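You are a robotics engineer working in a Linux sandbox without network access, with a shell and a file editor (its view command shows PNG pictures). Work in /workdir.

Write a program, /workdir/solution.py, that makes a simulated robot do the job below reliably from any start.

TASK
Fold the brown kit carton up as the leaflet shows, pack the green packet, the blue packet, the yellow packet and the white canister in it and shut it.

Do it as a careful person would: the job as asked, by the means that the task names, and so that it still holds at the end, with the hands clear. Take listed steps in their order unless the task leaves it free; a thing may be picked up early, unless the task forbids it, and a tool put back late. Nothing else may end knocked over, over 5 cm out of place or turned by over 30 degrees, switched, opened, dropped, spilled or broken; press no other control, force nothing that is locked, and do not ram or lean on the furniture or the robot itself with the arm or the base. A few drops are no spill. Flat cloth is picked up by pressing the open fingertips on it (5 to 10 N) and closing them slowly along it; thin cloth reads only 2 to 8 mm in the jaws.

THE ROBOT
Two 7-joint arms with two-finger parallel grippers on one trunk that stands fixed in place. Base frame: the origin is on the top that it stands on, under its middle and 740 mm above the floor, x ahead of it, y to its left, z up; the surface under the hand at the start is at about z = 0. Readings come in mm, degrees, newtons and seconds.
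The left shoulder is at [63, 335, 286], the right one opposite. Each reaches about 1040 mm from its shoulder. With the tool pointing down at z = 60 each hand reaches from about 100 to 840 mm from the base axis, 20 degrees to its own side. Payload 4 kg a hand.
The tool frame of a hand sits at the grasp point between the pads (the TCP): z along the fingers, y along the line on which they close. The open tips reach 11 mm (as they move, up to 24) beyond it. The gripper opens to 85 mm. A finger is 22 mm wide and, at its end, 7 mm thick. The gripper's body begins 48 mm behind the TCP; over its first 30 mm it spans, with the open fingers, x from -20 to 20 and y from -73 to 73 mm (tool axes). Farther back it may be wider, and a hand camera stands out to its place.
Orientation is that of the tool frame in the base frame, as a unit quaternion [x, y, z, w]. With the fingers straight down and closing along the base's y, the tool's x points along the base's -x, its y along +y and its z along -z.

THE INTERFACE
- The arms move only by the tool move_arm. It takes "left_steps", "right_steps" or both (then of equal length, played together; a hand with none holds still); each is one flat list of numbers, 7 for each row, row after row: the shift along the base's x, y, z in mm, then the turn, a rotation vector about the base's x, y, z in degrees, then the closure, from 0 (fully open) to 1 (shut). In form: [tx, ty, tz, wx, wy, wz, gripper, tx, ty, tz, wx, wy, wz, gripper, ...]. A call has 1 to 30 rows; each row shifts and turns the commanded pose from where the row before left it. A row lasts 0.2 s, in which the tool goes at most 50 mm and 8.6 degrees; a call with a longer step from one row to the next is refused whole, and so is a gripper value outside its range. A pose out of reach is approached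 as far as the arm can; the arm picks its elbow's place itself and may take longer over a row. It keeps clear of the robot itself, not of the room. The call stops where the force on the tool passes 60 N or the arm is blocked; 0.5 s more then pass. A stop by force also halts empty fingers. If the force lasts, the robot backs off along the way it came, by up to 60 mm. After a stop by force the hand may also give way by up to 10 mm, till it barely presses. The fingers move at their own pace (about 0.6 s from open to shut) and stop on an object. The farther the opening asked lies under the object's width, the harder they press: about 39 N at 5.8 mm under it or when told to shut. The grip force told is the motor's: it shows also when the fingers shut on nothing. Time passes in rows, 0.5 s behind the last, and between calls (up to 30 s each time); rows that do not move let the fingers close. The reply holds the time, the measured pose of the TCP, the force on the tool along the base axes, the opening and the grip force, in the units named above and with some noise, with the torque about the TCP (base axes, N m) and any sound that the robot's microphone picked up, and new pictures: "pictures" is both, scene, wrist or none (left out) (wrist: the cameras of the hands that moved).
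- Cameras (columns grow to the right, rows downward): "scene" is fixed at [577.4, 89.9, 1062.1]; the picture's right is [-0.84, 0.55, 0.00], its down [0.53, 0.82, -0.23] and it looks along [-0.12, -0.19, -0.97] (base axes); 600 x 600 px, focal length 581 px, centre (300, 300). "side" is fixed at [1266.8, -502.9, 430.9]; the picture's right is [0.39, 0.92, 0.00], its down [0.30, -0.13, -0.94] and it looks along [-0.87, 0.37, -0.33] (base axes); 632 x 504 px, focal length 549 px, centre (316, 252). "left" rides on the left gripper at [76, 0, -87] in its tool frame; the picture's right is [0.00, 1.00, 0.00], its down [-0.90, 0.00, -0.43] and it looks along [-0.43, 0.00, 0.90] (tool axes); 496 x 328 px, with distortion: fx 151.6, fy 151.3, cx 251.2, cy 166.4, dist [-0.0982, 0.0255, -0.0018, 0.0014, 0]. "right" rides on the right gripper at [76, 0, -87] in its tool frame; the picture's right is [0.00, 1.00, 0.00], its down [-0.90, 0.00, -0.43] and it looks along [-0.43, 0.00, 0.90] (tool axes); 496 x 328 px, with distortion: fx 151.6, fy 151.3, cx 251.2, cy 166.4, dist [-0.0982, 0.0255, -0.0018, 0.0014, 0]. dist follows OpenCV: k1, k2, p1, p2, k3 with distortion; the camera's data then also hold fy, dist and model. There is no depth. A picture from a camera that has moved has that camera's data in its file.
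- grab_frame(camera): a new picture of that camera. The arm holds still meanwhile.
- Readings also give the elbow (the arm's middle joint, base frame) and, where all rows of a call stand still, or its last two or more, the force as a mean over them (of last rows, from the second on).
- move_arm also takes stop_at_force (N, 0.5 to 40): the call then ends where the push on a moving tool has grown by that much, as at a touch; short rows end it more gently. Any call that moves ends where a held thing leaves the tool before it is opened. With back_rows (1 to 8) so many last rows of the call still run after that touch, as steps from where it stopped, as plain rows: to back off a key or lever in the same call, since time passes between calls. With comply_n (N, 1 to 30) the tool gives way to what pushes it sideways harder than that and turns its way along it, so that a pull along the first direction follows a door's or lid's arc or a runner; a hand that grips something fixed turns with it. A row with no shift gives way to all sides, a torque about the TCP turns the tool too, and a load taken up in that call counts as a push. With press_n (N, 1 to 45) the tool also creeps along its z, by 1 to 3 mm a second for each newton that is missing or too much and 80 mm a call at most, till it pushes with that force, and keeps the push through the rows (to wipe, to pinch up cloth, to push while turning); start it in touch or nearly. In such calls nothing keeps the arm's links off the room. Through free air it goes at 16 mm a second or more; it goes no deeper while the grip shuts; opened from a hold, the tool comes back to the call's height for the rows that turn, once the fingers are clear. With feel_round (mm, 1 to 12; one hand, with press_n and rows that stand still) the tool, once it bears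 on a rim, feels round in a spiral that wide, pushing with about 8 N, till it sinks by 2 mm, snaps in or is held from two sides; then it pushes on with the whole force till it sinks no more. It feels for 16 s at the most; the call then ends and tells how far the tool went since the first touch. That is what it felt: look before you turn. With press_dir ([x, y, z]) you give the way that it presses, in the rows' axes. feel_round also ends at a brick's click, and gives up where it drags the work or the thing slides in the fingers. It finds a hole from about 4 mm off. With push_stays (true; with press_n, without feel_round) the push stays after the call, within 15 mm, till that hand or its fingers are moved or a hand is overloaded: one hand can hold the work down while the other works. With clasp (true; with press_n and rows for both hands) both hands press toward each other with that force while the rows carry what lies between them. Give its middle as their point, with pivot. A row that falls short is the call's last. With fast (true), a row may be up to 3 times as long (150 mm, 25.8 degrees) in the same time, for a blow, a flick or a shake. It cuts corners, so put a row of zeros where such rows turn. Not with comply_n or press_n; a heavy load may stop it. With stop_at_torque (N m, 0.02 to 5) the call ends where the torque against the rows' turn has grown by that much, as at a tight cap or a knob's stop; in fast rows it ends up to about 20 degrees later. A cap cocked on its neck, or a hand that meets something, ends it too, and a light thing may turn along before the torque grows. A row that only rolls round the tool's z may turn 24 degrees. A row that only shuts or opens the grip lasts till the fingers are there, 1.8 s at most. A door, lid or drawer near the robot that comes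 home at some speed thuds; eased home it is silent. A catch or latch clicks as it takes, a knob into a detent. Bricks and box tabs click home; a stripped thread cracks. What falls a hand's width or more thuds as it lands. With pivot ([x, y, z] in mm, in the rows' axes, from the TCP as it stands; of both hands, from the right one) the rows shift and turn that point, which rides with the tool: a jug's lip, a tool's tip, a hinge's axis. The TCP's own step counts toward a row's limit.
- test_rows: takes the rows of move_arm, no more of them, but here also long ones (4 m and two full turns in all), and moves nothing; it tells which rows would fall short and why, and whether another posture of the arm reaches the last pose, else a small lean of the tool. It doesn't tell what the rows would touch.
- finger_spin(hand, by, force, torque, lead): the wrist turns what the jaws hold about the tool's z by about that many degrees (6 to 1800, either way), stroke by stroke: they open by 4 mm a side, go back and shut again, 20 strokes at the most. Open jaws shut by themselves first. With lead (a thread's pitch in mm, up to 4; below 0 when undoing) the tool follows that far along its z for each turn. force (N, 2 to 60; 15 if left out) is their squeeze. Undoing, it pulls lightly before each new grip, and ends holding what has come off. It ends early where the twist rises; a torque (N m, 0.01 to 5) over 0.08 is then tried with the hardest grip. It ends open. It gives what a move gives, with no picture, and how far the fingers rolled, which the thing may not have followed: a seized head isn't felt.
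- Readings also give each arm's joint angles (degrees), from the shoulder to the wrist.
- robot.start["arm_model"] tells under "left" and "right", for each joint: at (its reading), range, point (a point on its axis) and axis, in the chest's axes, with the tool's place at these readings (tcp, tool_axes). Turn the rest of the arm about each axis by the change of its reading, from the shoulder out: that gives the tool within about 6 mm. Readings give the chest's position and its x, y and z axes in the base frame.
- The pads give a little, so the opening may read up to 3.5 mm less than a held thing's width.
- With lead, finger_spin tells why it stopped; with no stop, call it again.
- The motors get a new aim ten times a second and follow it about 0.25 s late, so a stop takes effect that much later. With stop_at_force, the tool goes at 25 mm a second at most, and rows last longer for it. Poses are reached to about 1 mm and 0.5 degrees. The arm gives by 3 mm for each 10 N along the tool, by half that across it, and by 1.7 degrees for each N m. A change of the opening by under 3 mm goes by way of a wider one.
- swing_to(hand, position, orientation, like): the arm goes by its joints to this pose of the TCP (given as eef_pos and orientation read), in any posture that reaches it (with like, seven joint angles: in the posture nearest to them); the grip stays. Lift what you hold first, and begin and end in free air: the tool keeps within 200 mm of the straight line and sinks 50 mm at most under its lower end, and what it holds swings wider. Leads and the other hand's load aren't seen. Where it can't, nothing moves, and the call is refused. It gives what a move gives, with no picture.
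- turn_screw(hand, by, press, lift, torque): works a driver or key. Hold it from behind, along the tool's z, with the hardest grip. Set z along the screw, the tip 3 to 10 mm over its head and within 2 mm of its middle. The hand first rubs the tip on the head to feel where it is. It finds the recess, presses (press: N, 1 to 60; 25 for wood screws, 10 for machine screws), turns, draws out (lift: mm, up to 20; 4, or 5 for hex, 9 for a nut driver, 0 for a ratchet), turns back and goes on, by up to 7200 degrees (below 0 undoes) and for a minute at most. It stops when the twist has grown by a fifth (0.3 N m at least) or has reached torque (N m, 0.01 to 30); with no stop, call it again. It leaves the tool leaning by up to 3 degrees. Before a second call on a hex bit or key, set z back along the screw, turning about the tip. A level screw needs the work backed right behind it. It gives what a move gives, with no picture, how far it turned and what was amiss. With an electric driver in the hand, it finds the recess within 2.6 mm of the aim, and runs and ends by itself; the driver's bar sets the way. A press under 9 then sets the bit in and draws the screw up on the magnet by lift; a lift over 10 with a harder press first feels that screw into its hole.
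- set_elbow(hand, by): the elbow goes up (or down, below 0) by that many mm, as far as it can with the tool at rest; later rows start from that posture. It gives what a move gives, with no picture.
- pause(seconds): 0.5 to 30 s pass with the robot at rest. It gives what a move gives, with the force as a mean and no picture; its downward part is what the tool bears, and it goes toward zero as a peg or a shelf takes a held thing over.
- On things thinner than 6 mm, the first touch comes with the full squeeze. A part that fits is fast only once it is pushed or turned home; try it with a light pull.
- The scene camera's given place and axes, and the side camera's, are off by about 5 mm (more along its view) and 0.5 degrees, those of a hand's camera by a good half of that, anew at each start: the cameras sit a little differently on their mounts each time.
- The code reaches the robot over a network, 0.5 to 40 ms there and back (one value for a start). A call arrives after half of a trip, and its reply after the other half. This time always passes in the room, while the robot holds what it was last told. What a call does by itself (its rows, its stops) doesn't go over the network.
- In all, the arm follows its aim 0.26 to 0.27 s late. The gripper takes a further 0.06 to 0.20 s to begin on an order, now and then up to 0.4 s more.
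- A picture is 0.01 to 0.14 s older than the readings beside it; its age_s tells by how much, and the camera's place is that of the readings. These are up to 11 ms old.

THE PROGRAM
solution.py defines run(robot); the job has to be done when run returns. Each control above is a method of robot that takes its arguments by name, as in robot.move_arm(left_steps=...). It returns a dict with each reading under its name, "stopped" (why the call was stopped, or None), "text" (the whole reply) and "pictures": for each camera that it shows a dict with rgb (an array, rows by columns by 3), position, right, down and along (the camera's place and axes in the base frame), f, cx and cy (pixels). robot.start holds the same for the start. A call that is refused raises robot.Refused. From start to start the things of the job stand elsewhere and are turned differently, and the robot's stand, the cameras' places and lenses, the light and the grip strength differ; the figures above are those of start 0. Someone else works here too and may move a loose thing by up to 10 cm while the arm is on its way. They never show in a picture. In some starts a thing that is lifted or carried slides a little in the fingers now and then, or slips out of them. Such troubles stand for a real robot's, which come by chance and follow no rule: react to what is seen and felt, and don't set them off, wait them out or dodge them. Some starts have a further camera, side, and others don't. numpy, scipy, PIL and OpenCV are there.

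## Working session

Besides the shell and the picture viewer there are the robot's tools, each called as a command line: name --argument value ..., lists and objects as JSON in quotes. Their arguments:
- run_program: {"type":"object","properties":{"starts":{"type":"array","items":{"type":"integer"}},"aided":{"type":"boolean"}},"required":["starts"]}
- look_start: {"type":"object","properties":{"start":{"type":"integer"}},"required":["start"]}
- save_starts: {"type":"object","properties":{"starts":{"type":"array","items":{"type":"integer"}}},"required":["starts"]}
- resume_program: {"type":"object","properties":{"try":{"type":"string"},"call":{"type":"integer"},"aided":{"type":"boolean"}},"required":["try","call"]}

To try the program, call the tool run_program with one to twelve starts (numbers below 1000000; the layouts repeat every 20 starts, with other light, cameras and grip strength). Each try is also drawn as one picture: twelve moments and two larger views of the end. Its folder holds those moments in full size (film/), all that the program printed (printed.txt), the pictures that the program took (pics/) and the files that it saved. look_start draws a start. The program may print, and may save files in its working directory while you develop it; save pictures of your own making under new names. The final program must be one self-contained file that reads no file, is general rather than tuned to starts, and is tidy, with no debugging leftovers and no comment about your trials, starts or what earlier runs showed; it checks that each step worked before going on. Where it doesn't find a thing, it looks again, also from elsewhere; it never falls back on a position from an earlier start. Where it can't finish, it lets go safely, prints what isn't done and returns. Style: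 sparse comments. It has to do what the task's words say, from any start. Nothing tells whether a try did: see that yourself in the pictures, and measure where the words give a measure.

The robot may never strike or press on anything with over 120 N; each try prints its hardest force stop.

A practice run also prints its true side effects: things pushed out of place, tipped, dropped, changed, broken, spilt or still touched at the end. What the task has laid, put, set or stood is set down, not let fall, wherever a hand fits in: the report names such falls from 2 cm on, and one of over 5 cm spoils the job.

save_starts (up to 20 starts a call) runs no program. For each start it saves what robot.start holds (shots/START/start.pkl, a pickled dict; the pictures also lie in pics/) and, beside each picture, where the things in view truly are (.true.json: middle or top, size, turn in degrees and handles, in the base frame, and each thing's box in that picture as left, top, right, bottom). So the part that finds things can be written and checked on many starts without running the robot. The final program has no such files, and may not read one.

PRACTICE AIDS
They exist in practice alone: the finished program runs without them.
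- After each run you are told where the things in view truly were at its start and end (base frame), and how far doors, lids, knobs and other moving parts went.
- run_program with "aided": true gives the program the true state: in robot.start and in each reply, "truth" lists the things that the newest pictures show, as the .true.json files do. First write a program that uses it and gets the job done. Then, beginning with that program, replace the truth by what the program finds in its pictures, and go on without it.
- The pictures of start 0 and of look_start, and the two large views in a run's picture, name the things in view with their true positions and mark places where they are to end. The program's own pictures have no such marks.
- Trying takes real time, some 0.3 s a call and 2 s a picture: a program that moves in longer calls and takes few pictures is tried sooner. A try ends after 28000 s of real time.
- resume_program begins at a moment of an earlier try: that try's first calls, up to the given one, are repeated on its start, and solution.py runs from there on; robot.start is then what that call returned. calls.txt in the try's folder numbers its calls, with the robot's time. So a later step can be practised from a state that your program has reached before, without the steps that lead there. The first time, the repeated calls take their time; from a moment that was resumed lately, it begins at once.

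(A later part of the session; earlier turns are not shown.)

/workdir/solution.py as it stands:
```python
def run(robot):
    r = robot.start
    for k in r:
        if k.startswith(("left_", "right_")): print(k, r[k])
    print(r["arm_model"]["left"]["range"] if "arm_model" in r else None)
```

```bash
cd /workdir; sed -n 1,380p src/p6_job.py
```

```text
# ---------------------------------------------------------------- the job

LOCKED = {"front": 90, "top": 90, "inner": 90, **{("side", s): 89 for s in SIGNS},
          **{("ear", 1, s): 90 for s in SIGNS}}
SHUT = {"back": 88, "lid": 91, "flap": 88, **{("wing", s): 89 for s in SIGNS}}
LIKELY_BENDS = {"top": (0.1, 35, 70), "inner": (0.1, 45, 85, 105)}


def thing_corners(name, place):
    return apply(on_table(*place), at_height(thing_outline(name), 0))


def thing_radius(name):
    return norm(thing_outline(name)).max()


def slide_routes(start, goal):
    """Ways to slide the carton from one place to another, each as a list of places."""
    spin = wrap(goal[2] - start[2])
    spins = [spin, spin - 360 * np.sign(spin)] if abs(spin) > 120 else [spin]
    for spin, pivot in itertools.product(spins, (-110, 68, -250) if abs(spin) > 5 else (0,)):
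        a, b = (apply(on_table(*place), pivot * X) for place in (start, goal))
        shares = np.linspace(0, 1, 3 + int(max(norm(b - a) / 45, abs(spin) / 10)))
        yield [vec(*(a + t * (b - a) - pivot * turn(Z, start[2] + t * spin) @ X)[:2], start[2] + t * spin) for t in shares]


class Job:
    def __init__(self, robot):
        self.planner = Planner(robot.start)
        self.hands = Hands(robot, self.planner)
        self.eyes = Eyes(self.hands)
        self.carton = self.table = self.stage = None
        self.things, self.packed = {}, []
        self.parked, self.unsure, self.set, self.tried = set(), [], {}, {}

    def steps(self):
        return [
            ("finding the things", self.survey),
            *[("folding the sides", self.fold, ("side", s), 10, 79) for s in SIGNS],
            *[("folding the ears", self.fold_ear, ("ear", end, s)) for end in SIGNS for s in SIGNS],
            ("raising the front wall", self.roll_front),
            ("locking the front wall", self.lock_front),
            *[("creasing the wings", self.fold, ("wing", s), 5, 76) for s in SIGNS],
            ("creasing the flap", self.fold, "flap", 0, 30),
            ("loosening the back wall", self.loosen_back),
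            ("raising the back wall", self.raise_back),
            *[(f"packing the {name}", self.pack, name) for name in THINGS],
            ("shutting the lid", self.shut),
        ]

    def attempt(self, action, *arguments):
        for tries_left in (3, 2, 1, 0):
            try:
                return action(*arguments)
            except Setback as setback:
                print(f"Setback: {setback}")
                self.withdraw()
                if not tries_left:
                    raise GiveUp(str(setback)) from setback

    def let_go(self):
        for hand in HANDS:
            try:
                self.withdraw(hand)
            except Setback as setback:
                print(f"The {hand} hand stays where it is: {setback}")

    # ------------------------------------------------------------ getting about

    def obstacles(self):
        """Balls on the parts of the carton that stand higher than its walls."""
        points = [np.zeros((1, 3))]
        for slab in self.carton.slabs().values() if self.carton else ():
            points += [slab[1], (slab[1] + np.roll(slab[1], 1, 0)) / 2, slab[1].mean(0, keepdims=True)]
        points = np.vstack(points)
        points = np.vstack([points[:1], points[points[:, 2] > 60]])
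        return np.column_stack([points, np.full(len(points), 6)])

    def placed(self, target):
        return Aim(self.carton.frame @ target.T, target.gap)

    def do(self, hand, path, **how):
        return self.hands.move({hand: [self.placed(target) for target in path]}, **how)

    def go(self, hand, q, target=None):
        self.parked.discard(hand)
        self.hands.travel(hand, q, self.obstacles(), target)

    def one_hand(self, paths, cost=0):
        obstacles = {hand: np.vstack([self.obstacles(), self.hands.balls(other(hand))]) for hand in HANDS}
        return self.planner.one_hand(np.stack(paths), obstacles, cost)

    def rise(self, hand, z=HOVER):
        """Let go of any card and lift the fingertips straight up."""
        target = self.hands.aims[hand]
        if self.hands.width(hand) > target.gap + 1.5:
            target = Aim(target.T, min(85, self.hands.width(hand) + 16))
            self.hands.set_gap(hand, target.gap)
        below = z + TIP - target.T[2, 3]
        if below > 15:
            self.hands.move({hand: [raised(target, below)]}, settle=0)

    def park(self, hand):
        arm = self.planner.arms[hand]
        postures = [arm.poised(arm.side * bearing, 330, 375) for bearing in (40, 70, 100, 15)]
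        hidden = np.arange(4.0)
        if self.carton and "scene" in self.eyes.cameras:
            eye = vec(*self.hands.robot.start["pictures"]["scene"]["position"])
            spots = [self.carton.corners()[::3]] + [thing_corners(*thing) for thing in self.things.values()]
            sight = eye + np.linspace(0.3, 1, 20)[:, None, None] * (np.vstack(spots) - eye)
            hidden += [(ball_gap(np.swapaxes(sight, 0, 1), np.zeros(20), arm.balls(q), RADII) < 15).sum() for q in postures]
        self.go(hand, postures[hidden.argmin()])
        self.parked.add(hand)

    def withdraw(self, *order):
        """Park these hands, or both; a hand that the other is in the way of goes second."""
        order = [hand for hand in order or sorted(HANDS, key=lambda h: -self.hands.pose(h)[2, 3])
                 if hand not in self.parked]
        for hand in order + order[:1]:
            try:
                if hand not in self.parked:
                    self.rise(hand)
                    self.park(hand)
            except Setback:
                if len(order) == 1 or hand != order[0] or order[1] in self.parked:
                    raise

    # ------------------------------------------------------------ looking

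    def look_from(self, posture_of):
        """Views from each hand's camera in the given postures; the hands are parked again afterwards."""
        views = []
        for hand in HANDS:
            for q in posture_of(hand):
                self.go(hand, q)
                views += self.eyes.look([hand])
            self.withdraw(hand)
        return views

    def postures_over(self, hand, spot, sides, z):
        """For each side on which the camera is to be, the posture that gets the hand nearest over a spot."""
        offsets = vec(*itertools.product(range(-150, 151, 50), range(-200, 201, 50)))
        obstacles = np.vstack([self.obstacles(), self.hands.balls(other(hand))])
        for side in sides:
            paths = np.stack([[pose(upright(side), vec(*spot[:2] + d, z) - 30 * side)] for d in offsets])
            score, q, _ = self.planner.rate(hand, paths, obstacles)
            best = (np.minimum(score, 20) - 0.05 * norm(offsets)).argmax()
            if score[best] > 5:
                yield q[best, 0]

    def survey(self):
        self.planner.leaflet, self.planner.floor, self.carton = None, 275, None
        for hand in HANDS:
            self.rise(hand, 335)
        self.withdraw()
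        views = self.eyes.look()
        arms = self.planner.arms
        for posts in (((95, 330), (-5, 380)), ((60, 500), (-30, 480)), ((130, 330), (15, 540))):
            views += self.look_from(lambda h: [arms[h].poised(arms[h].side * bearing, r, 380) for bearing, r in posts])
            carton = find_carton(views, Carton((0, 0, 0)))
            leaflet = carton and find_leaflet(views, carton)
            if leaflet is not None:
                break
        if carton is None:
            raise Setback("the carton is not to be seen")
        self.carton, self.planner.leaflet = carton, leaflet
        self.planner.floor = 55
        centre, across = apply(carton.frame, -60 * X), carton.frame[:3, 1]
        views += self.look_from(lambda hand: self.postures_over(hand, centre, (across, -across), 190))
        for view in views:
            view.sort_out(leaflet)
        self.carton, agreement = fit_carton(views, carton, calibrate=True, reaches=(12, 6, 3, 2))
        if agreement < 0.7:
            raise Setback("the pictures of the blank disagree")
        self.note_things(views)
        standing = [apply(self.carton.frame, at_height(rectangle(-270, 150, -85, 85), 0))[:, :2]]
        standing += [ball[:2] + rectangle(-30, 30, -30, 30) for ball in self.planner.fixed]
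        standing += [thing_corners(*thing)[:, :2] for thing in self.things.values()]
        if leaflet is not None:
            standing.append(apply(leaflet, at_height(rectangle(-180, 180, -90, -20), 0))[:, :2])
        self.table = Table(np.vstack(standing))

    def note_things(self, views, names=THINGS):
        found = find_things(views, self.carton, [name for name in names if name not in self.packed])
        self.things.update({name: (name, place) for name, place in found.items()})
        return found

    def look(self, cameras=None):
        """Bring the carton's model up to date. Bends that are unsure are searched over their whole range."""
        views = self.eyes.look(cameras)
        carton = self.carton

        def fit(model):
            return fit_carton(views, model, [name for name, bend in model.bends.items() if bend and name not in self.set])

        for _ in range(2):
            carton, agreement = fit(carton)
            if self.unsure:
                ranges = [LIKELY_BENDS.get(name, np.arange(0.1, 110, 8)) for name in self.unsure]
                models = [carton.bent(dict(zip(self.unsure, bends))) for bends in itertools.product(*ranges)]
                carton, agreement = fit(models[choose(views, models)])
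            if agreement > 0.45:
                self.carton, self.unsure = carton, []
                return views
            carton = find_carton(views, self.carton)
            if carton is None:
                break
        raise Setback("the carton is not as expected")

    def look_close(self, cameras=None):
        """Look with the hands at work; it is a setback if the carton has been moved meanwhile."""
        place = self.carton.place
        self.look(cameras)
        if norm(self.carton.place[:2] - place[:2]) > 25 or abs(wrap(self.carton.place[2] - place[2])) > 10:
            raise Setback("the carton has moved")

    def look_round(self):
        self.withdraw()
        self.note_things(self.look())

    def search_for(self, name):
        """Look for a thing from over its last known place, and then from all round the carton."""
        spots = [self.things[name][1]] if name in self.things else []
        spots += [apply(self.carton.frame, vec(x, y, 0)) for x, y in ((0, 0), (0, 280), (0, -280), (-300, 0), (280, 0))]
        for spot in spots:
            views = self.look_from(lambda hand: itertools.islice(self.postures_over(hand, spot, (X, Y, -Y), 300), 1))
            if name in self.note_things(views):
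                return
        raise GiveUp(f"the {name} is not to be seen")

    # ------------------------------------------------------------ making room

    def table_under(self, points):
        """Feel for the table wherever it is not yet known to be."""
        while True:
            doubt = self.table.doubt(points)
            if not 0 < doubt.max() < np.inf:
                return doubt.max() == 0
            spot = points[doubt.argmax(), :2]
            paths = [[aim(vec(*spot, z), upright(side)) for z in (HOVER, 12, -6)] for side in (X, -X, Y, -Y)]
            way = self.one_hand([poses(path) for path in paths])
            there = False
            if way.score > 0:
                hover, near, below = paths[way.index]
                self.go(way.hand, way.q[0], hover)
                there = self.hands.move({way.hand: [raised(near, 20)]}) or self.hands.move({way.hand: [below]}, touch=4)
                self.withdraw()
            self.table.learn(spot, there)

    def footprints(self, places):
        """Convex outlines of the carton at these places: one for the tray, one for the lid."""
        corners = self.carton.moved((0, 0, 0)).corners()
        parts = [at_height(hull(corners[side]), 0) for side in (corners[:, 0] > -128, corners[:, 0] < -70)]
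        return [[apply(on_table(*place), part)[:, :2] for part in parts] for place in places]

    def clearances(self, parts):
        """The gap from each part of a footprint to the robot's three feet and to the leaflet."""
        feet = vec((0, 0), *[arm.shoulder[:2] for arm in self.planner.arms.values()])
        gaps = [outside(part, feet) - 50 for part in parts]
        if self.planner.leaflet is None:
            return np.concatenate(gaps + [[999, 999]])
        stand = apply(self.planner.leaflet, at_height(STAND, 0))[:, :2]
        return np.concatenate(gaps + [[min(outside(p, stand).min(), outside(stand, p).min()) - 15 for p in parts]])

    def keep_out(self, stage, route):
        """A function that tells how far points are from the carton's way and from where fingers will come down."""
        prints = self.footprints(route)
        zones = [hull(np.vstack([a[i], b[i]])) for a, b in zip(prints, prints[1:] + prints[-1:]) for i in range(2)]
        fingers = apply(on_table(*route[-1]), at_height(stage.fingers, 0))[:, :2]
        margin = 12 if len(route) > 1 else 2

        def distance(points):
            card = np.min([outside(zone, points) for zone in zones], 0) - margin
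            return np.minimum(card, norm(points[..., None, :2] - fingers).min(-1) - 16 - margin)
        return distance

    def in_the_way(self, distance):
        return [name for name, thing in self.things.items() if distance(thing_corners(*thing)).min() < 0]

    def way_to(self, place):
        """A route to a place that meets nothing fixed, with the hand and the grip that can take the carton along."""
        tools = wall_grips() if self.set else [Press((0, 0), u, 0, 1) for u in (X, -X, Y, -Y)]
        for route in slide_routes(self.carton.place, place):
            gaps = vec(*map(self.clearances, self.footprints(route)))
            if (gaps >= np.minimum(gaps[0] - 3, 10)).all():
                frames = [on_table(*p) for p in route]
                way = self.one_hand([[frames[0] @ t.keys[0].T] + [f @ t.keys[1].T for f in frames] +
                                     [frames[-1] @ t.keys[0].T] for t in tools], np.linspace(0, 4, len(tools)))
                if way.score > 0:
                    return route, way, tools[way.index]
        return None

    def best_station(self, stage, steps, ratings):
        """Where the carton should lie for these steps, and how to get it there."""
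        here = self.carton.place
        yaws = np.arange(-180, 180, 15) if self.set else [here[2]]
        places = [here] + [vec(x, y, yaw) for x in range(200, 600, 35) for y in range(-300, 301, 40) for yaw in yaws]
        support = np.stack([apply(on_table(*place), at_height(stage.support, 0)) for place in places])
        doubts = self.table.doubt(support.reshape(-1, 3)).reshape(len(places), -1).max(1)
        moves = vec(*places) - here
        costs = 0.03 * doubts + 0.01 * norm(moves[:, :2]) + 0.01 * np.abs(wrap(moves[:, 2])) + 2 * moves.any(1)
        best = 3 - costs[np.isfinite(costs)].max(), None, None
        for i in np.argsort(costs):
            place, score = places[i], 20
            if score - costs[i] <= best[0]:
                break
            if self.clearances(self.footprints([place])[0])[stage.clear].min() < 20:
                continue
            for name in list(steps):
                key = name, *place
                if key not in ratings:
                    ratings[key] = stage.steps[name].plan(self.planner, self.carton.moved(place))[0].score
                score = min(score, ratings[key])
                if score < 3 or score - costs[i] <= best[0]:
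                    steps.insert(0, steps.pop(steps.index(name)))
                    break
            else:
                passage = self.way_to(place) if i else ([here], None, None)
                if passage:
                    value = score - costs[i] - len(self.in_the_way(self.keep_out(stage, passage[0])))
                    best = max(best, (value, place, passage), key=lambda entry: entry[0])
        if best[1] is None:
            raise GiveUp("there is no place where both hands can work on the carton")
        return best[1], best[2]

    def settle(self, stage):
        """Slide the carton to where the hands can do this stage."""
        ratings = {}
        for _ in range(3):
            while True:
                place, (route, _, _) = self.best_station(stage, list(stage.steps), ratings)
                if self.table_under(apply(on_table(*place), at_height(stage.support, 0))):
                    break
            self.clear(stage, route)
            if len(route) > 1:
                self.slide(place)
                self.look_round()
            if norm(self.carton.place[:2] - place[:2]) < 22 and abs(wrap(self.carton.place[2] - place[2])) < 7:
                return

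    def slide(self, place):
        passage = self.way_to(place)
        if passage is None:
            raise Setback("the carton cannot be slid there")
        route, way, tool = passage
        self.go(way.hand, way.q[0], self.placed(tool.keys[0]))
        self.look_close()
        if isinstance(tool, Press):
            self.press(way.hand, tool, 6)
        else:
            self.grip_wall(way.hand, tool)
        hold = np.linalg.inv(on_table(*route[0])) @ self.hands.aims[way.hand].T
        self.hands.move({way.hand: [Aim(on_table(*p) @ hold, 0) for p in route]}, step=25)
        self.carton = self.carton.moved(route[-1])

    def clear(self, stage, route):
        """Take the things that lie in the carton's or the fingers' way to a free spot."""
        distance = self.keep_out(stage, route)
        for _ in range(8):
            names = self.in_the_way(distance)
            if not names:
                return
            self.set_aside(names[0], distance)
        raise Setback("things keep lying in the way")

    def set_aside(self, name, distance):
        start = self.things[name][1]
        spots = vec(*itertools.product(range(0, 800, 25), range(-750, 751, 25)))
        room = distance(spots) - thing_radius(name) - 12
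        for spot in [place for n, place in self.things.values() if n != name]:
            room = np.minimum(room, norm(spots - spot[:2]) - 85)
        room = np.minimum(room, norm(spots[:, None] - self.planner.fixed[:, :2]).min(1) - 190)
        if self.planner.leaflet is not None:
            room = np.minimum(room, leaflet_distance(self.planner.leaflet, at_height(spots, 60)) - 110)
        spots, room = spots[room > 0], room[room > 0]
        pads = spots[:, None] + rectangle(-30, 30, -30, 30)
        for _ in range(12):
            doubt = self.table.doubt(pads.reshape(-1, 2)).reshape(-1, 4).max(1)
```

```bash
cd /workdir; sed -n 380,700p src/p6_job.py; cat dev/dbg.py dev/off.py dev/lg.sh dev/mk.py
```

```text
            doubt = self.table.doubt(pads.reshape(-1, 2)).reshape(-1, 4).max(1)
            cost = norm(spots - start[:2]) - 2 * np.minimum(room, 25) + 2 * doubt + 60 * (doubt > 0)
            if not np.isfinite(cost).any():
                break
            i = cost.argmin()
            targets = [(*spots[i], start[2] + spin) for spin in (0, 45, -45, 90)]
            if self.plan_carry(name, targets, True) and self.table_under(pads[i]):
                self.carry(name, targets, 0, True)
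                self.look_round()
                return
            spots, room, pads = (np.delete(array, i, 0) for array in (spots, room, pads))
        if not self.set:
            raise GiveUp(f"there is no free spot for the {name}")
        self.pack(name)

    # ------------------------------------------------------------ carrying things

    def finger_room(self, name, centre, axes, gap):
        """How far the open fingers stay from other things and from standing card."""
        block = vec(*itertools.product((-11, 0, 11), (-gap / 2 - 7, -gap / 2, gap / 2, gap / 2 + 7), (0,)))
        fingers = centre + block @ axes.T
        shapes = [thing_corners(*thing) for n, thing in self.things.items() if n != name]
        shapes += [slab.reshape(-1, 3) for n, slab in self.carton.slabs().items() if slab[..., 2].max() > 9]
        return min([outside(hull(shape), fingers).min() for shape in shapes], default=50)

    def plan_carry(self, name, targets, lengthwise):
        """The hand and the path that take a thing to one of these places; lengthwise grips only where allowed."""
        thing, (x, y, yaw) = THINGS[name], self.things[name][1]
        grips = [(spin, thing.width, 0) for spin in ((0, 180) if thing.length > thing.width else range(0, 360, 30))]
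        if lengthwise and thing.length > thing.width:
            grips += [(spin, thing.length, 8) for spin in (90, 270)]
        back, side, _ = apply(np.linalg.inv(self.carton.frame), vec(x, y, 0))
        detour = []
        if self.carton.bends["back"] > 20 and back < -30 and not -72 < back < 72 > abs(side):
            wide = np.copysign(max(abs(side), 200), side)
            detour = list(apply(self.carton.frame, vec((back, wide, 0), (20, np.copysign(170, side), 0))))
        options = []
        for (spin, width, cost), (to_x, to_y, to_yaw) in itertools.product(grips, targets):
            axes = upright(turn(Z, yaw + spin) @ X)
            rooms = {gap: self.finger_room(name, vec(x, y, 0), axes, gap) for gap in (width + 24, width + 12)}
            gap = max(rooms, key=lambda g: min(rooms[g], 5))
            for swing in {wrap(to_yaw + half - yaw - spin * (thing.length == thing.width)) for half in (0, 180)}:
                if rooms[gap] > 1 and abs(swing) < 140:
                    stops = vec((x, y, 0), *detour, (to_x, to_y, 0))
                    way = np.r_[0, np.cumsum(norm(np.diff(stops, axis=0)) + 1)]
                    aloft = [aim(vec(*[np.interp(t * way[-1], way, c) for c in stops.T[:2]], 72),
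                                 turn(Z, t * swing) @ axes) for t in np.linspace(0, 1, 9)]
                    keys = [raised(aloft[0], 50), raised(aloft[0], -66), *aloft, raised(aloft[-1], -66)]
                    options.append((keys, width, gap, cost + max(0, 8 - rooms[gap]) + abs(swing) / 45))
        if options:
            way = self.one_hand([poses(option[0]) for option in options], vec(*[option[3] for option in options]))
            if way.score + options[way.index][3] > -2:
                return way, *options[way.index][:3]
        return None

    def carry(self, name, targets, floor, lengthwise=False):
        """Pick a thing up and set it down at one of the targets, on a floor at this height."""
        hand = None
        for _ in range(4):
            plan = self.plan_carry(name, targets, lengthwise)
            if plan is None:
                raise Setback(f"the {name} cannot be gripped where it lies")
            way, (hover, down, *aloft, land), width, gap = plan
            if way.hand == hand and norm(difference(self.hands.aims[hand].T, hover.T)[0]) < 12 > norm(
                    difference(self.hands.aims[hand].T, hover.T)[1]):
                break
            if hand and way.hand != hand:
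                self.withdraw()
            hand = way.hand
            self.go(hand, way.q[0], Aim(hover.T, gap))
            if name not in self.note_things(self.look()):
                self.withdraw()
                self.search_for(name)
                hand = None
        else:
            raise Setback(f"the {name} does not lie still")
        self.hands.move({hand: [Aim(hover.T, gap), Aim(raised(down, 26).T, gap)]})
        if self.hands.move({hand: [Aim(down.T, gap)]}, touch=5):
            raise Setback(f"a finger came down on something beside the {name}")
        self.hands.set_gap(hand, 0)
        if abs(self.hands.width(hand) + 1.5 - width) > 3.5:
            raise Setback(f"the jaws did not get the {name} alone")
        try:
            self.hands.move({hand: aloft[:1] * 2 + aloft + aloft[-1:]}, step=35)
            if self.hands.width(hand) < width - 8:
                raise Setback(f"the {name} slipped out")
            self.hands.move({hand: [raised(land, floor + 38)]})
        finally:
            if self.hands.width(hand) > 8:
                T = self.hands.aims[hand].T
                self.hands.move({hand: [raised(Aim(T, 0), land.T[2, 3] + floor - 4 - T[2, 3])]}, touch=3)
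                self.hands.set_gap(hand, self.hands.width(hand) + 11)
        self.things[name] = name, vec(*targets[0])
        self.rise(hand)
        return hand

    def is_inside(self, name, place):
        x, y, _ = np.abs(apply(np.linalg.inv(self.carton.frame), thing_corners(name, place))).max(0)
        return x < 70 and y < 84

    def pack(self, name):
        if name in self.packed:
            return
        self.withdraw()
        if name not in self.note_things(self.look()):
            self.search_for(name)
        if not self.is_inside(*self.things[name]):
            slot = apply(self.carton.frame, vec(*THINGS[name].slot, 0))
            targets = [(*slot[:2], self.carton.place[2])]
            if self.plan_carry(name, targets, False) is None:
                self.set_aside(name, lambda points: self.keep_out(LID_STAGE, [self.carton.place])(points) - 50)
            hand = self.carry(name, targets, CARD)
            found = self.note_things(self.look([hand, "scene"]), [name])
            self.withdraw()
            if name not in found:
                self.search_for(name)
            if not self.is_inside(*self.things[name]):
                raise Setback(f"the {name} is not in the carton")
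        self.packed.append(name)
        del self.things[name]

    # ------------------------------------------------------------ folding

    def press(self, hand, tool, depth=17):
        self.do(hand, [tool.at(z) for z in (14, 8, *np.linspace(CARD, CARD - depth, 7))])
        if self.hands.force(hand)[2] < 0.8 * depth:
            raise Setback("the fingers find no support under the card")

    def grip_wall(self, hand, tool):
        self.do(hand, [tool.at(68, 62, 40), tool.at(68, 28, 40)], step=20)
        self.hands.set_gap(hand, 0)
        if not 6 < self.hands.width(hand) < 13:
            raise Setback("the jaws did not get the front wall")

    def approach(self, name):
        """Make room for a step and bring the holding hand over its spot."""
        stage = TRAY_STAGE if name in TRAY_STEPS else LID_STAGE
        self.withdraw()
        if self.unsure:
            self.look_round()
        if stage is not self.stage or stage.steps[name].plan(self.planner, self.carton)[0].score < 2:
            self.settle(stage)
            self.stage = stage
        self.clear(stage, [self.carton.place])
        step = stage.steps[name]
        hold, work = step.plan(self.planner, self.carton, self.tried.setdefault(name, []))
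        if work.score < 0:
            raise Setback("the hands cannot reach the carton")
        self.tried[name].append((hold.hand, hold.index, work.index))
        self.go(hold.hand, hold.q[0], self.placed(step.holds[hold.index].keys[0]))
        self.look_close([hold.hand, "scene"])
        return hold.hand, step.holds[hold.index], work, step.works[work.index]

    def engage(self, name):
        """Hold the carton with one hand and bring the other over its work."""
        holder, hold, work, tool = self.approach(name)
        if isinstance(hold, Press):
            self.press(holder, hold)
        elif isinstance(hold, Tuck):
            self.do(holder, [hold.corner.at(69, z, 0) for z in (66, 60, 57, 54, 51, 48, 45)])
        else:
            self.grip_wall(holder, hold)
        self.go(work.hand, work.q[0], self.placed(tool.keys[0]))
        self.look_close()
        return holder, hold, work.hand, tool

    def loosen(self, hand, tool, force, rise, shrink=0):
        """Bend a flat panel for the first time: press on its edge and let friction carry it up."""
        r = tool.length

        def push():
            return self.hands.force(hand) @ self.carton.frame[:3, :3] @ tool.out

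        self.do(hand, [tool.at(r + 10, 40)], settle=0)
        for _ in range(3):
            bite = force / 1.6 - 2
            self.do(hand, [tool.at(r + d, z) for d, z in ((10, 12), (10, 3), (9, -1), (6, -1), (0, -1), (-bite, -1))])
            for _ in range(4):
                if abs(push() - force) < 1.8:
                    break
                bite += np.clip((force - push()) / 1.6, -6, 6)
                self.do(hand, [tool.at(r - bite, -1)])
            self.do(hand, [tool.at(np.sqrt(r * r - z * z) - bite - shrink * (z / rise) ** 2, z)
                           for z in np.linspace(0, rise, 7)[1:]])
            carried = push() > 3
            self.do(hand, [tool.at(r + 8, rise)])
            if carried:
                self.carton = self.carton.bent({tool.name: 3})
                self.look_close([hand, other(hand), "scene"])
                return
        raise Setback("the fingers slide off the card's edge")

    def check_bend(self, name, expected, least):
        self.carton = self.carton.bent({name: expected})
        self.look_round()
        if self.carton.bends[name] < least:
            raise Setback(f"the crease keeps only {self.carton.bends[name]:.0f} degrees")

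    def fold(self, name, dwell, least):
        holder, _, hand, tool = self.engage(name)
        if self.carton.bends[name] < 10:
            self.loosen(hand, tool, 15, 0.46 * tool.length)
        self.unsure = [name]
        self.do(hand, tool.path)
        if dwell:
            self.hands.pause(dwell)
        self.do(hand, tool.leave, step=15)
        self.withdraw(hand, holder)
        self.check_bend(name, least + 6, least)

    def fold_ear(self, name):
        holder, _, hand, tool = self.engage(name)
        self.unsure = [name]
        self.do(hand, tool.path)
        self.hands.pause(3)
        self.do(hand, tool.leave)
        self.withdraw(hand, holder)
        self.check_bend(name, 88, 68)

    def roll_front(self):
        _, _, hand, tool = self.engage("front")
        if self.carton.bends["front"] < 10:
            self.loosen(hand, tool, 11, 50, 3)
        self.carton, self.unsure = self.carton.bent({"front": 52, "top": 30, "inner": 2}), ["front"]
        self.do(hand, tool.path + tool.push)
        self.hands.pause(3)
        self.do(hand, tool.leave, step=15)
        self.check_bend("front", 52, 30)

    def lock_front(self):
        holder, _, hand, tool = self.engage("inner")
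        self.unsure = ["front", "top", "inner"]
        self.do(hand, tool.over[:1])
        self.do(hand, tool.over[1:], step=8)
        try:
            self.do(hand, tool.down, step=4)
            self.withdraw(holder)
            self.hands.heard = ""
            for gap in (6.5, 5.5, 6.5):
                self.do(hand, tool.deep, step=4)
                self.do(hand, tool.pinch[:1], settle=4)
                self.do(hand, tool.pinch[1:], step=3, settle=3)
                self.hands.set_gap(hand, gap)
                self.do(hand, [tool.at(68, 0, gap)], step=2, settle=4)
                self.do(hand, [tool.at(68, 12, gap)], step=6)
                if "click" in self.hands.heard:
                    break
        finally:
            self.hands.set_gap(hand, 70)
        self.do(hand, [tool.at(68, HOVER, 70)])
        if "click" not in self.hands.heard:
            raise Setback("the tabs did not click home")
        self.carton, self.unsure, self.set = self.carton.bent(LOCKED), [], LOCKED
        self.look_round()

    def loosen_back(self):
        holder, _, hand, tool = self.engage("pinch")
        self.unsure = ["back"]
        self.do(hand, [tool.at(0, 55, 60), tool.at(0, 55), tool.at(0, 55), tool.at(0, 25)])
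        self.do(hand, [tool.at(0, 0)], settle=4)
        self.do(hand, [tool.at(angle, 0) for angle in range(5, 46, 5)])
        self.do(hand, [tool.at(45, 55)], settle=3)
        self.do(hand, [tool.at(45, 55, 55)])
        self.carton = self.carton.bent({"back": 10})
        self.withdraw(hand, holder)
        self.check_bend("back", 10, 4)

    def raise_back(self):
        holder, _, hand, tool = self.engage("back")
        self.carton, self.unsure = self.carton.bent({"back": 45}), ["back"]
        self.do(hand, tool.path)
        self.do(hand, [tool.at(60, 200, 25), tool.at(200, 200, 25)], step=25)
        self.withdraw(hand, holder)
        self.check_bend("back", 45, 25)

    def tuck(self, front, rear, path):
        """Lead the flap along a path, making up for how far both hands give; tell if it went in freely."""
        ahead, offset = self.carton.frame[:3, 0], 0
        for target in path:
            self.do(front, [Aim(shift(offset * X) @ target.T, target.gap)], step=6)
            offset = np.clip((self.hands.lag(rear) - self.hands.lag(front)) @ ahead, -16, 2)
            if self.hands.force(front)[2] > 16:
                return False
        return True

    def shut(self):
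        front, jaws, rear, lid = self.engage("lid")
        self.unsure = ["back", "lid"]
        self.do(rear, lid.path)
        self.do(rear, lid.push, step=12)
        if norm(self.hands.force(rear)) > 10:
            raise Setback("the wings do not go in")
        self.do(front, jaws.over)
        back = Lid(lid.flip, jaws.y)
        self.do(rear, [lid.behind(75, 140, 25, 50.7), lid.at(5, 100, 25), back.at(14, 60, 20), back.at(12, 35, 7),
                       back.at(3, 35, 7)], step=20)
        if not any(self.tuck(front, rear, jaws.steer(bend)) for bend in (101, 106, 112)):
            raise Setback("the flap does not go in")
        self.do(front, jaws.home, step=4)
        self.hands.pause(10)
        self.do(front, [jaws.at(31, HOVER, 85)], step=15)
        self.do(rear, [back.at(15, 35, 7), back.at(15, HOVER, 7)])
        self.carton = self.carton.bent(SHUT)
        self.withdraw()
        self.check_bend("lid", 91, 84)


def run(robot):
    job = Job(robot)
    steps = job.steps()
    for done, (_, action, *arguments) in enumerate(steps):
        try:
            job.attempt(action, *arguments)
        except (GiveUp, Setback) as reason:
            job.let_go()
            print(f"Gave up because {reason}. Not done: {', '.join(dict.fromkeys(step[0] for step in steps[done:]))}.")
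            return
    print("The carton is folded, packed and shut.")


import pickle, base64, traceback, time
np.set_printoptions(precision=1, suppress=True, linewidth=200)
TRUE = {"base": "", "front": "front wall", "top": "wall top", "inner": "inner wall", "back": "back wall", "lid": "lid", "flap": "flap"}
for _s, _n in ((1, "right"), (-1, "left")):
    TRUE.update({("side", _s): _n + " side", ("wing", _s): _n + " lid wing", ("ear", 1, _s): _n + " front ear", ("ear", -1, _s): _n + " back ear"})
def ab(n): return n[:2] if isinstance(n, str) else n[0][0] + "".join("+-"[k < 0] for k in n[1:])
TR = {}; LOG = []; SHOWN = {}
def log(*a):
    LOG.append(" ".join(map(str, a))); open("log.txt", "a").write(LOG[-1] + "\n")
def tbend(n):
    t = TR.get(TRUE[n]) or next((v for k, v in TR.items() if n == "flap" and "flap" in k), None)
    return t and t.get("now")
_call = Hands.call
def call(self, control, **k):
    self.n = getattr(self, "n", 0) + 1
    try: r = _call(self, control, **k)
    except Setback as e: log("  REFUSED", e); raise
    TR.update({t["name"].replace("brown kit carton", "").strip(): t for t in self.reading.get("truth", [])})
    extra = [l for l in self.reading["text"].split("\n") if l and control != "grab_frame" and not l.startswith(("time_s", "left_", "right_", "chest", "left joints", "right joints", "truth", "stops so"))]
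    if extra: log("  !", self.n, control, str(extra)[:170])
    return r
Hands.call = call
_fit = fit_carton
def fit_carton(*a, **k):
    r = _fit(*a, **k); SHOWN["agree"] = r[1]; return r
def report(job, tag):
    c = job.carton; t = TR.get(""); out = [f"  {job.hands.n} {job.hands.reading['time_s']:.0f}s {tag} a{SHOWN.get('agree', 0):.2f}", c.place.round()]
    if t: out.append("err %s" % np.r_[(c.place[:2] - t["centre"][:2]) @ c.frame[:2, :2], wrap(c.place[2] - t["yaw"] + 90)])
    for n in list(PANELS)[1:]:
        tb = tbend(n); v = (c.bends[n], -999 if tb is None else tb)
        if np.abs(vec(*v) - SHOWN.get(n, (0, -999 if tb is None else 0))).max() > 2.5: SHOWN[n] = v; out.append(f"{ab(n)}={v[0]:.0f}" + ("" if tb is None else f"/{tb:.0f}"))
    log(*out)
def wrapm(name, before=None, after=None):
    f = getattr(Job, name)
    def g(self, *a, **k):
        if before: before(self, *a, **k)
        r = f(self, *a, **k)
        if after: after(self, r, *a, **k)
        return r
    setattr(Job, name, g)
wrapm("look", after=lambda j, r, *a, **k: report(j, "look"))
wrapm("survey", after=lambda j, r: (report(j, "survey"), log("  cams", *[f"{n}{c.error}" for n, c in j.eyes.cameras.items()], "leaflet", None if j.planner.leaflet is None else (j.planner.leaflet[:2, 3], TR.get("carton leaflet", {}).get("centre")))))
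_swing = Hands.swing
def swing(self, hand, T, q):
    before = self.angles(hand); _swing(self, hand, T, q)
    if np.abs(self.angles(hand) - q).max() > 20: log("  swing off", self.n, hand, q.round(), self.angles(hand).round())
    self.q = getattr(self, "q", {}); self.q[hand] = self.angles(hand)
Hands.swing = swing
_route = Planner.route
def route(self, hand, start, goal, obstacles):
    try: return _route(self, hand, start, goal, obstacles)
    except Setback: log("  noroute", hand, start.round(), goal.round()); pickle.dump((hand, start, goal, obstacles), open("noroute.pkl", "wb")); raise
Planner.route = route
def things(j, r, *a, **k):
    bad = [f"{n[0]}:{norm(p[:2] - TR[n]['centre'][:2]):.0f}/{wrap(2 * (p[2] - TR[n]['yaw'])) / 2 * (n[0] != 'w'):.0f}" for n, p in r.items() if n in TR]
    if bad or not TR: log("    things", *bad, *([f"{n[0]}{p.round()}" for n, p in r.items()] if not TR else []))
wrapm("note_things", after=things)
wrapm("best_station", after=lambda j, r, st, steps, R: log("  station", r[0], {ab(k[0]): round(v) for k, v in R.items() if k[1:] == tuple(r[0])}))
wrapm("carry", before=lambda j, n, t, *a: log("  carry", n, j.things[n][1], vec(*t[0])))
wrapm("engage", after=lambda j, r, n: log("  engage", r[0], r[2], type(r[1]).__name__, "F", j.hands.force(r[0]).round()))
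def did(j, r, hand, path, **k):
    C = j.carton.frame; T = np.linalg.inv(C) @ j.hands.pose(hand)
    log("      do", j.hands.n, hand[0], (T[:3, 3] + finger_reach(max(0, j.hands.width(hand))) * T[:3, 2]).round(1), "F", (j.hands.force(hand) @ C[:3, :3]).round(), "w%.1f" % j.hands.width(hand), "q3 %.0f>%.0f q6 %.0f" % (getattr(j.hands, "q", {}).get(hand, [0] * 7)[2], *j.hands.angles(hand)[[2, 5]]), *(["oF", (j.hands.force(other(hand)) @ C[:3, :3]).round()] if other(hand) not in j.parked else []), *peek(j))
PEEK = []
def peek(j):
    if not PEEK: return []
    for c in PEEK[0].split():
        if c in j.eyes.cameras: j.hands.call("grab_frame", camera=c)
    t = TR.get("")
    return [f"{ab(n)}={tbend(n)}" for n in PEEK[1:]] + ([((vec(*t["centre"]) - j.carton.frame[:3, 3]) @ j.carton.frame[:3, :3]).round()] if t else [])
wrapm("do", after=did)
wrapm("shut", before=lambda j: PEEK.__setitem__(slice(None), ["scene side", "back", "lid", "flap", ("wing", 1), ("wing", -1)] if TR else []))
wrapm("lock_front", before=lambda j: PEEK.__setitem__(slice(None), ["scene", "front", "top", "inner"] if TR else []), after=lambda j, r: PEEK.clear())
_learn = Table.learn
def learn(self, spot, there): log("  probe", spot, there); _learn(self, spot, there)
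Table.learn = learn
_print = print
def print(*a): log("PRINT", *a); _print(*a)

def snapshot(job, i):
    j = job
    return dict(i=i, t=j.hands.reading["time_s"], n=getattr(j.hands, "n", 0), aims={h: tuple(a) for h, a in j.hands.aims.items()}, carton=j.carton and (j.carton.place, j.carton.bends),
                table=j.table and (j.table.known, j.table.brinks), stage=j.stage and j.stage is TRAY_STAGE, things=dict(j.things), packed=list(j.packed), set=j.set, parked=set(j.parked),
                leaflet=j.planner.leaflet, cams={n: (c.error, c.cast) for n, c in j.eyes.cameras.items()})
def run(robot):
    hist, first = [], 0
    if RESUME:
        now = dict(robot.start); start = dict(RESUME["start"], **{k: v for k, v in now.items() if k != "pictures"})
        for p in start["pictures"].values(): p["rgb"] = np.full(p.pop("shape"), 120, np.uint8)
        class R:
            def __getattr__(s, k): return start if k == "start" else getattr(robot, k)
        job = j = Job(R()); k = min(RESUME["hist"], key=lambda k: abs(k["t"] - now["time_s"])); first = k["i"]; hist = RESUME["hist"][:first]
        log("resumed", k["t"], now["time_s"]); j.hands.n = k["n"]
        j.hands.aims = {h: Aim(*a) for h, a in k["aims"].items()}; j.carton = Carton(*k["carton"]); j.table = Table(k["table"][0]); j.table.brinks = k["table"][1]
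        j.stage = {None: None, True: TRAY_STAGE, False: LID_STAGE}[k["stage"]]; j.things, j.packed, j.parked = k["things"], k["packed"], k["parked"]
        j.planner.leaflet, j.planner.floor, j.set = k["leaflet"], 55, k.get("set", {})
        for n, (e, c) in k["cams"].items(): j.eyes.cameras[n].error, j.eyes.cameras[n].cast = e, c
        keep = RESUME_START
    else:
        job = Job(robot)
        keep = {k: robot.start[k] for k in ("arm_model", "chest position")}
        keep["pictures"] = {n: dict({k: v for k, v in p.items() if k != "rgb"}, shape=p["rgb"].shape) for n, p in robot.start["pictures"].items()}
    t0 = time.time()
    for i, (title, action, *args) in list(enumerate(job.steps()))[first:LAST]:
        hist.append(snapshot(job, i)); pickle.dump(dict(start=keep, hist=hist), open("state.pkl", "wb"))
        log(f"STEP {i} call {hist[-1]['n']} t={hist[-1]['t']:.0f} real={time.time() - t0:.0f}", title, *args)
        try:
            job.attempt(action, *args) if RETRY else action(*args)
        except (GiveUp, Setback) as e:
            print("FAILED", i, title, args, repr(e)); return
        except Exception:
            print("CRASH", i, title, traceback.format_exc()[-900:]); return
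    hist.append(snapshot(job, i + 1)); pickle.dump(dict(start=keep, hist=hist), open("state.pkl", "wb"))
    print("END call", job.hands.n, "real %.0f" % (time.time() - t0), *[f"{ab(n)}={tbend(n):.0f}" for n in list(PANELS)[1:] if tbend(n) is not None])
import sys,pickle,glob,time,numpy as np
sys.path.insert(0,'/workdir/dev')
np.set_printoptions(precision=1,suppress=True,linewidth=200)
g={}
for f in sorted(glob.glob('/workdir/src/p*.py')): exec(compile(open(f).read(),f,'exec'),g)
globals().update(g)
def load(run,start,i=-1):
    S=pickle.load(open(f'/workdir/runs/{run:03d}_start{start}/state.pkl','rb')); k=S['hist'][i]
    st=pickle.load(open(f'/workdir/shots/{start%20}/start.pkl','rb')); st.update({a:b for a,b in S['start'].items() if a!='pictures'})
    class R: start=st
    j=Job(R()); j.carton=Carton(*k['carton']); j.table=Table(k['table'][0]); j.table.brinks=k['table'][1]
    j.things,j.packed=k['things'],k['packed']; j.planner.leaflet,j.planner.floor=k['leaflet'],55
    if k['i']>8: j.set=LOCKED; j.carton=j.carton.bent(LOCKED)
    for h in HANDS: put(j,h,j.planner.arms[h].poised(j.planner.arms[h].side*70,330,375))
    return j
def put(j,h,q):
    a=j.planner.arms[h]; e,w,p,ax=a.links(q); r=j.hands.reading=dict(j.hands.reading)
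    r[h+'_eef_pos']=p; r[h+'_orientation']=Rotation.from_matrix(ax).as_quat(); r[h+'_elbow']=e; r[h+'_joint angles']=q*a.signs
def pairgap(a,b):
    d=norm(a[:,None]-b)-RADII[:,None]-RADII; i,k=np.unravel_index(d.argmin(),d.shape); return round(d.min()),int(i),int(k)
#!/bin/bash
# lg.sh run[_start] [grep -v pattern] [tail]
r=${1%%_*}; s='*'; [[ $1 == *_* ]] && s=${1#*_}
for d in /workdir/runs/$(printf %03d $r)_start$s; do echo "== $(basename $d)"; grep -Ev "${2:-      do}" $d/log.txt | cut -c1-${W:-190} | tail -${3:-70}; done
import sys,glob,base64,os
o=dict(a.split('=') for a in sys.argv[1:] if '=' in a)
src=''.join(open(f).read() for f in sorted(glob.glob('/workdir/src/p*.py')))
if 'final' not in sys.argv:
    src+=open('/workdir/dev/dbg.py').read()+f"\nLAST={o.get('last')}\nRETRY={o.get('retry',1)}\nRESUME=None\n"
    if 'res' in o:
        b=[open(glob.glob(f'/workdir/runs/{int(r.split("_")[0]):03d}_start'+(r.split("_")+["*"])[1])[0]+'/state.pkl','rb').read() for r in o['res'].split(',')]
        src+="_R=%r\n"%[base64.b64encode(x) for x in b]
        src+='''_run=run
def run(robot):
    global RESUME, RESUME_START
    pick=min(_R,key=lambda b:min(abs(k["t"]-robot.start["time_s"]) for k in pickle.loads(base64.b64decode(b))["hist"]))
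    RESUME=pickle.loads(base64.b64decode(pick)); RESUME_START=pickle.loads(base64.b64decode(pick))["start"]
    _run(robot)
'''
    if 'x' in o: src+=open(f"/workdir/dev/{o['x']}.py").read()
open('/workdir/solution.py','w').write(src); compile(src,'s','exec'); print(src.count('\n'),'lines')
```

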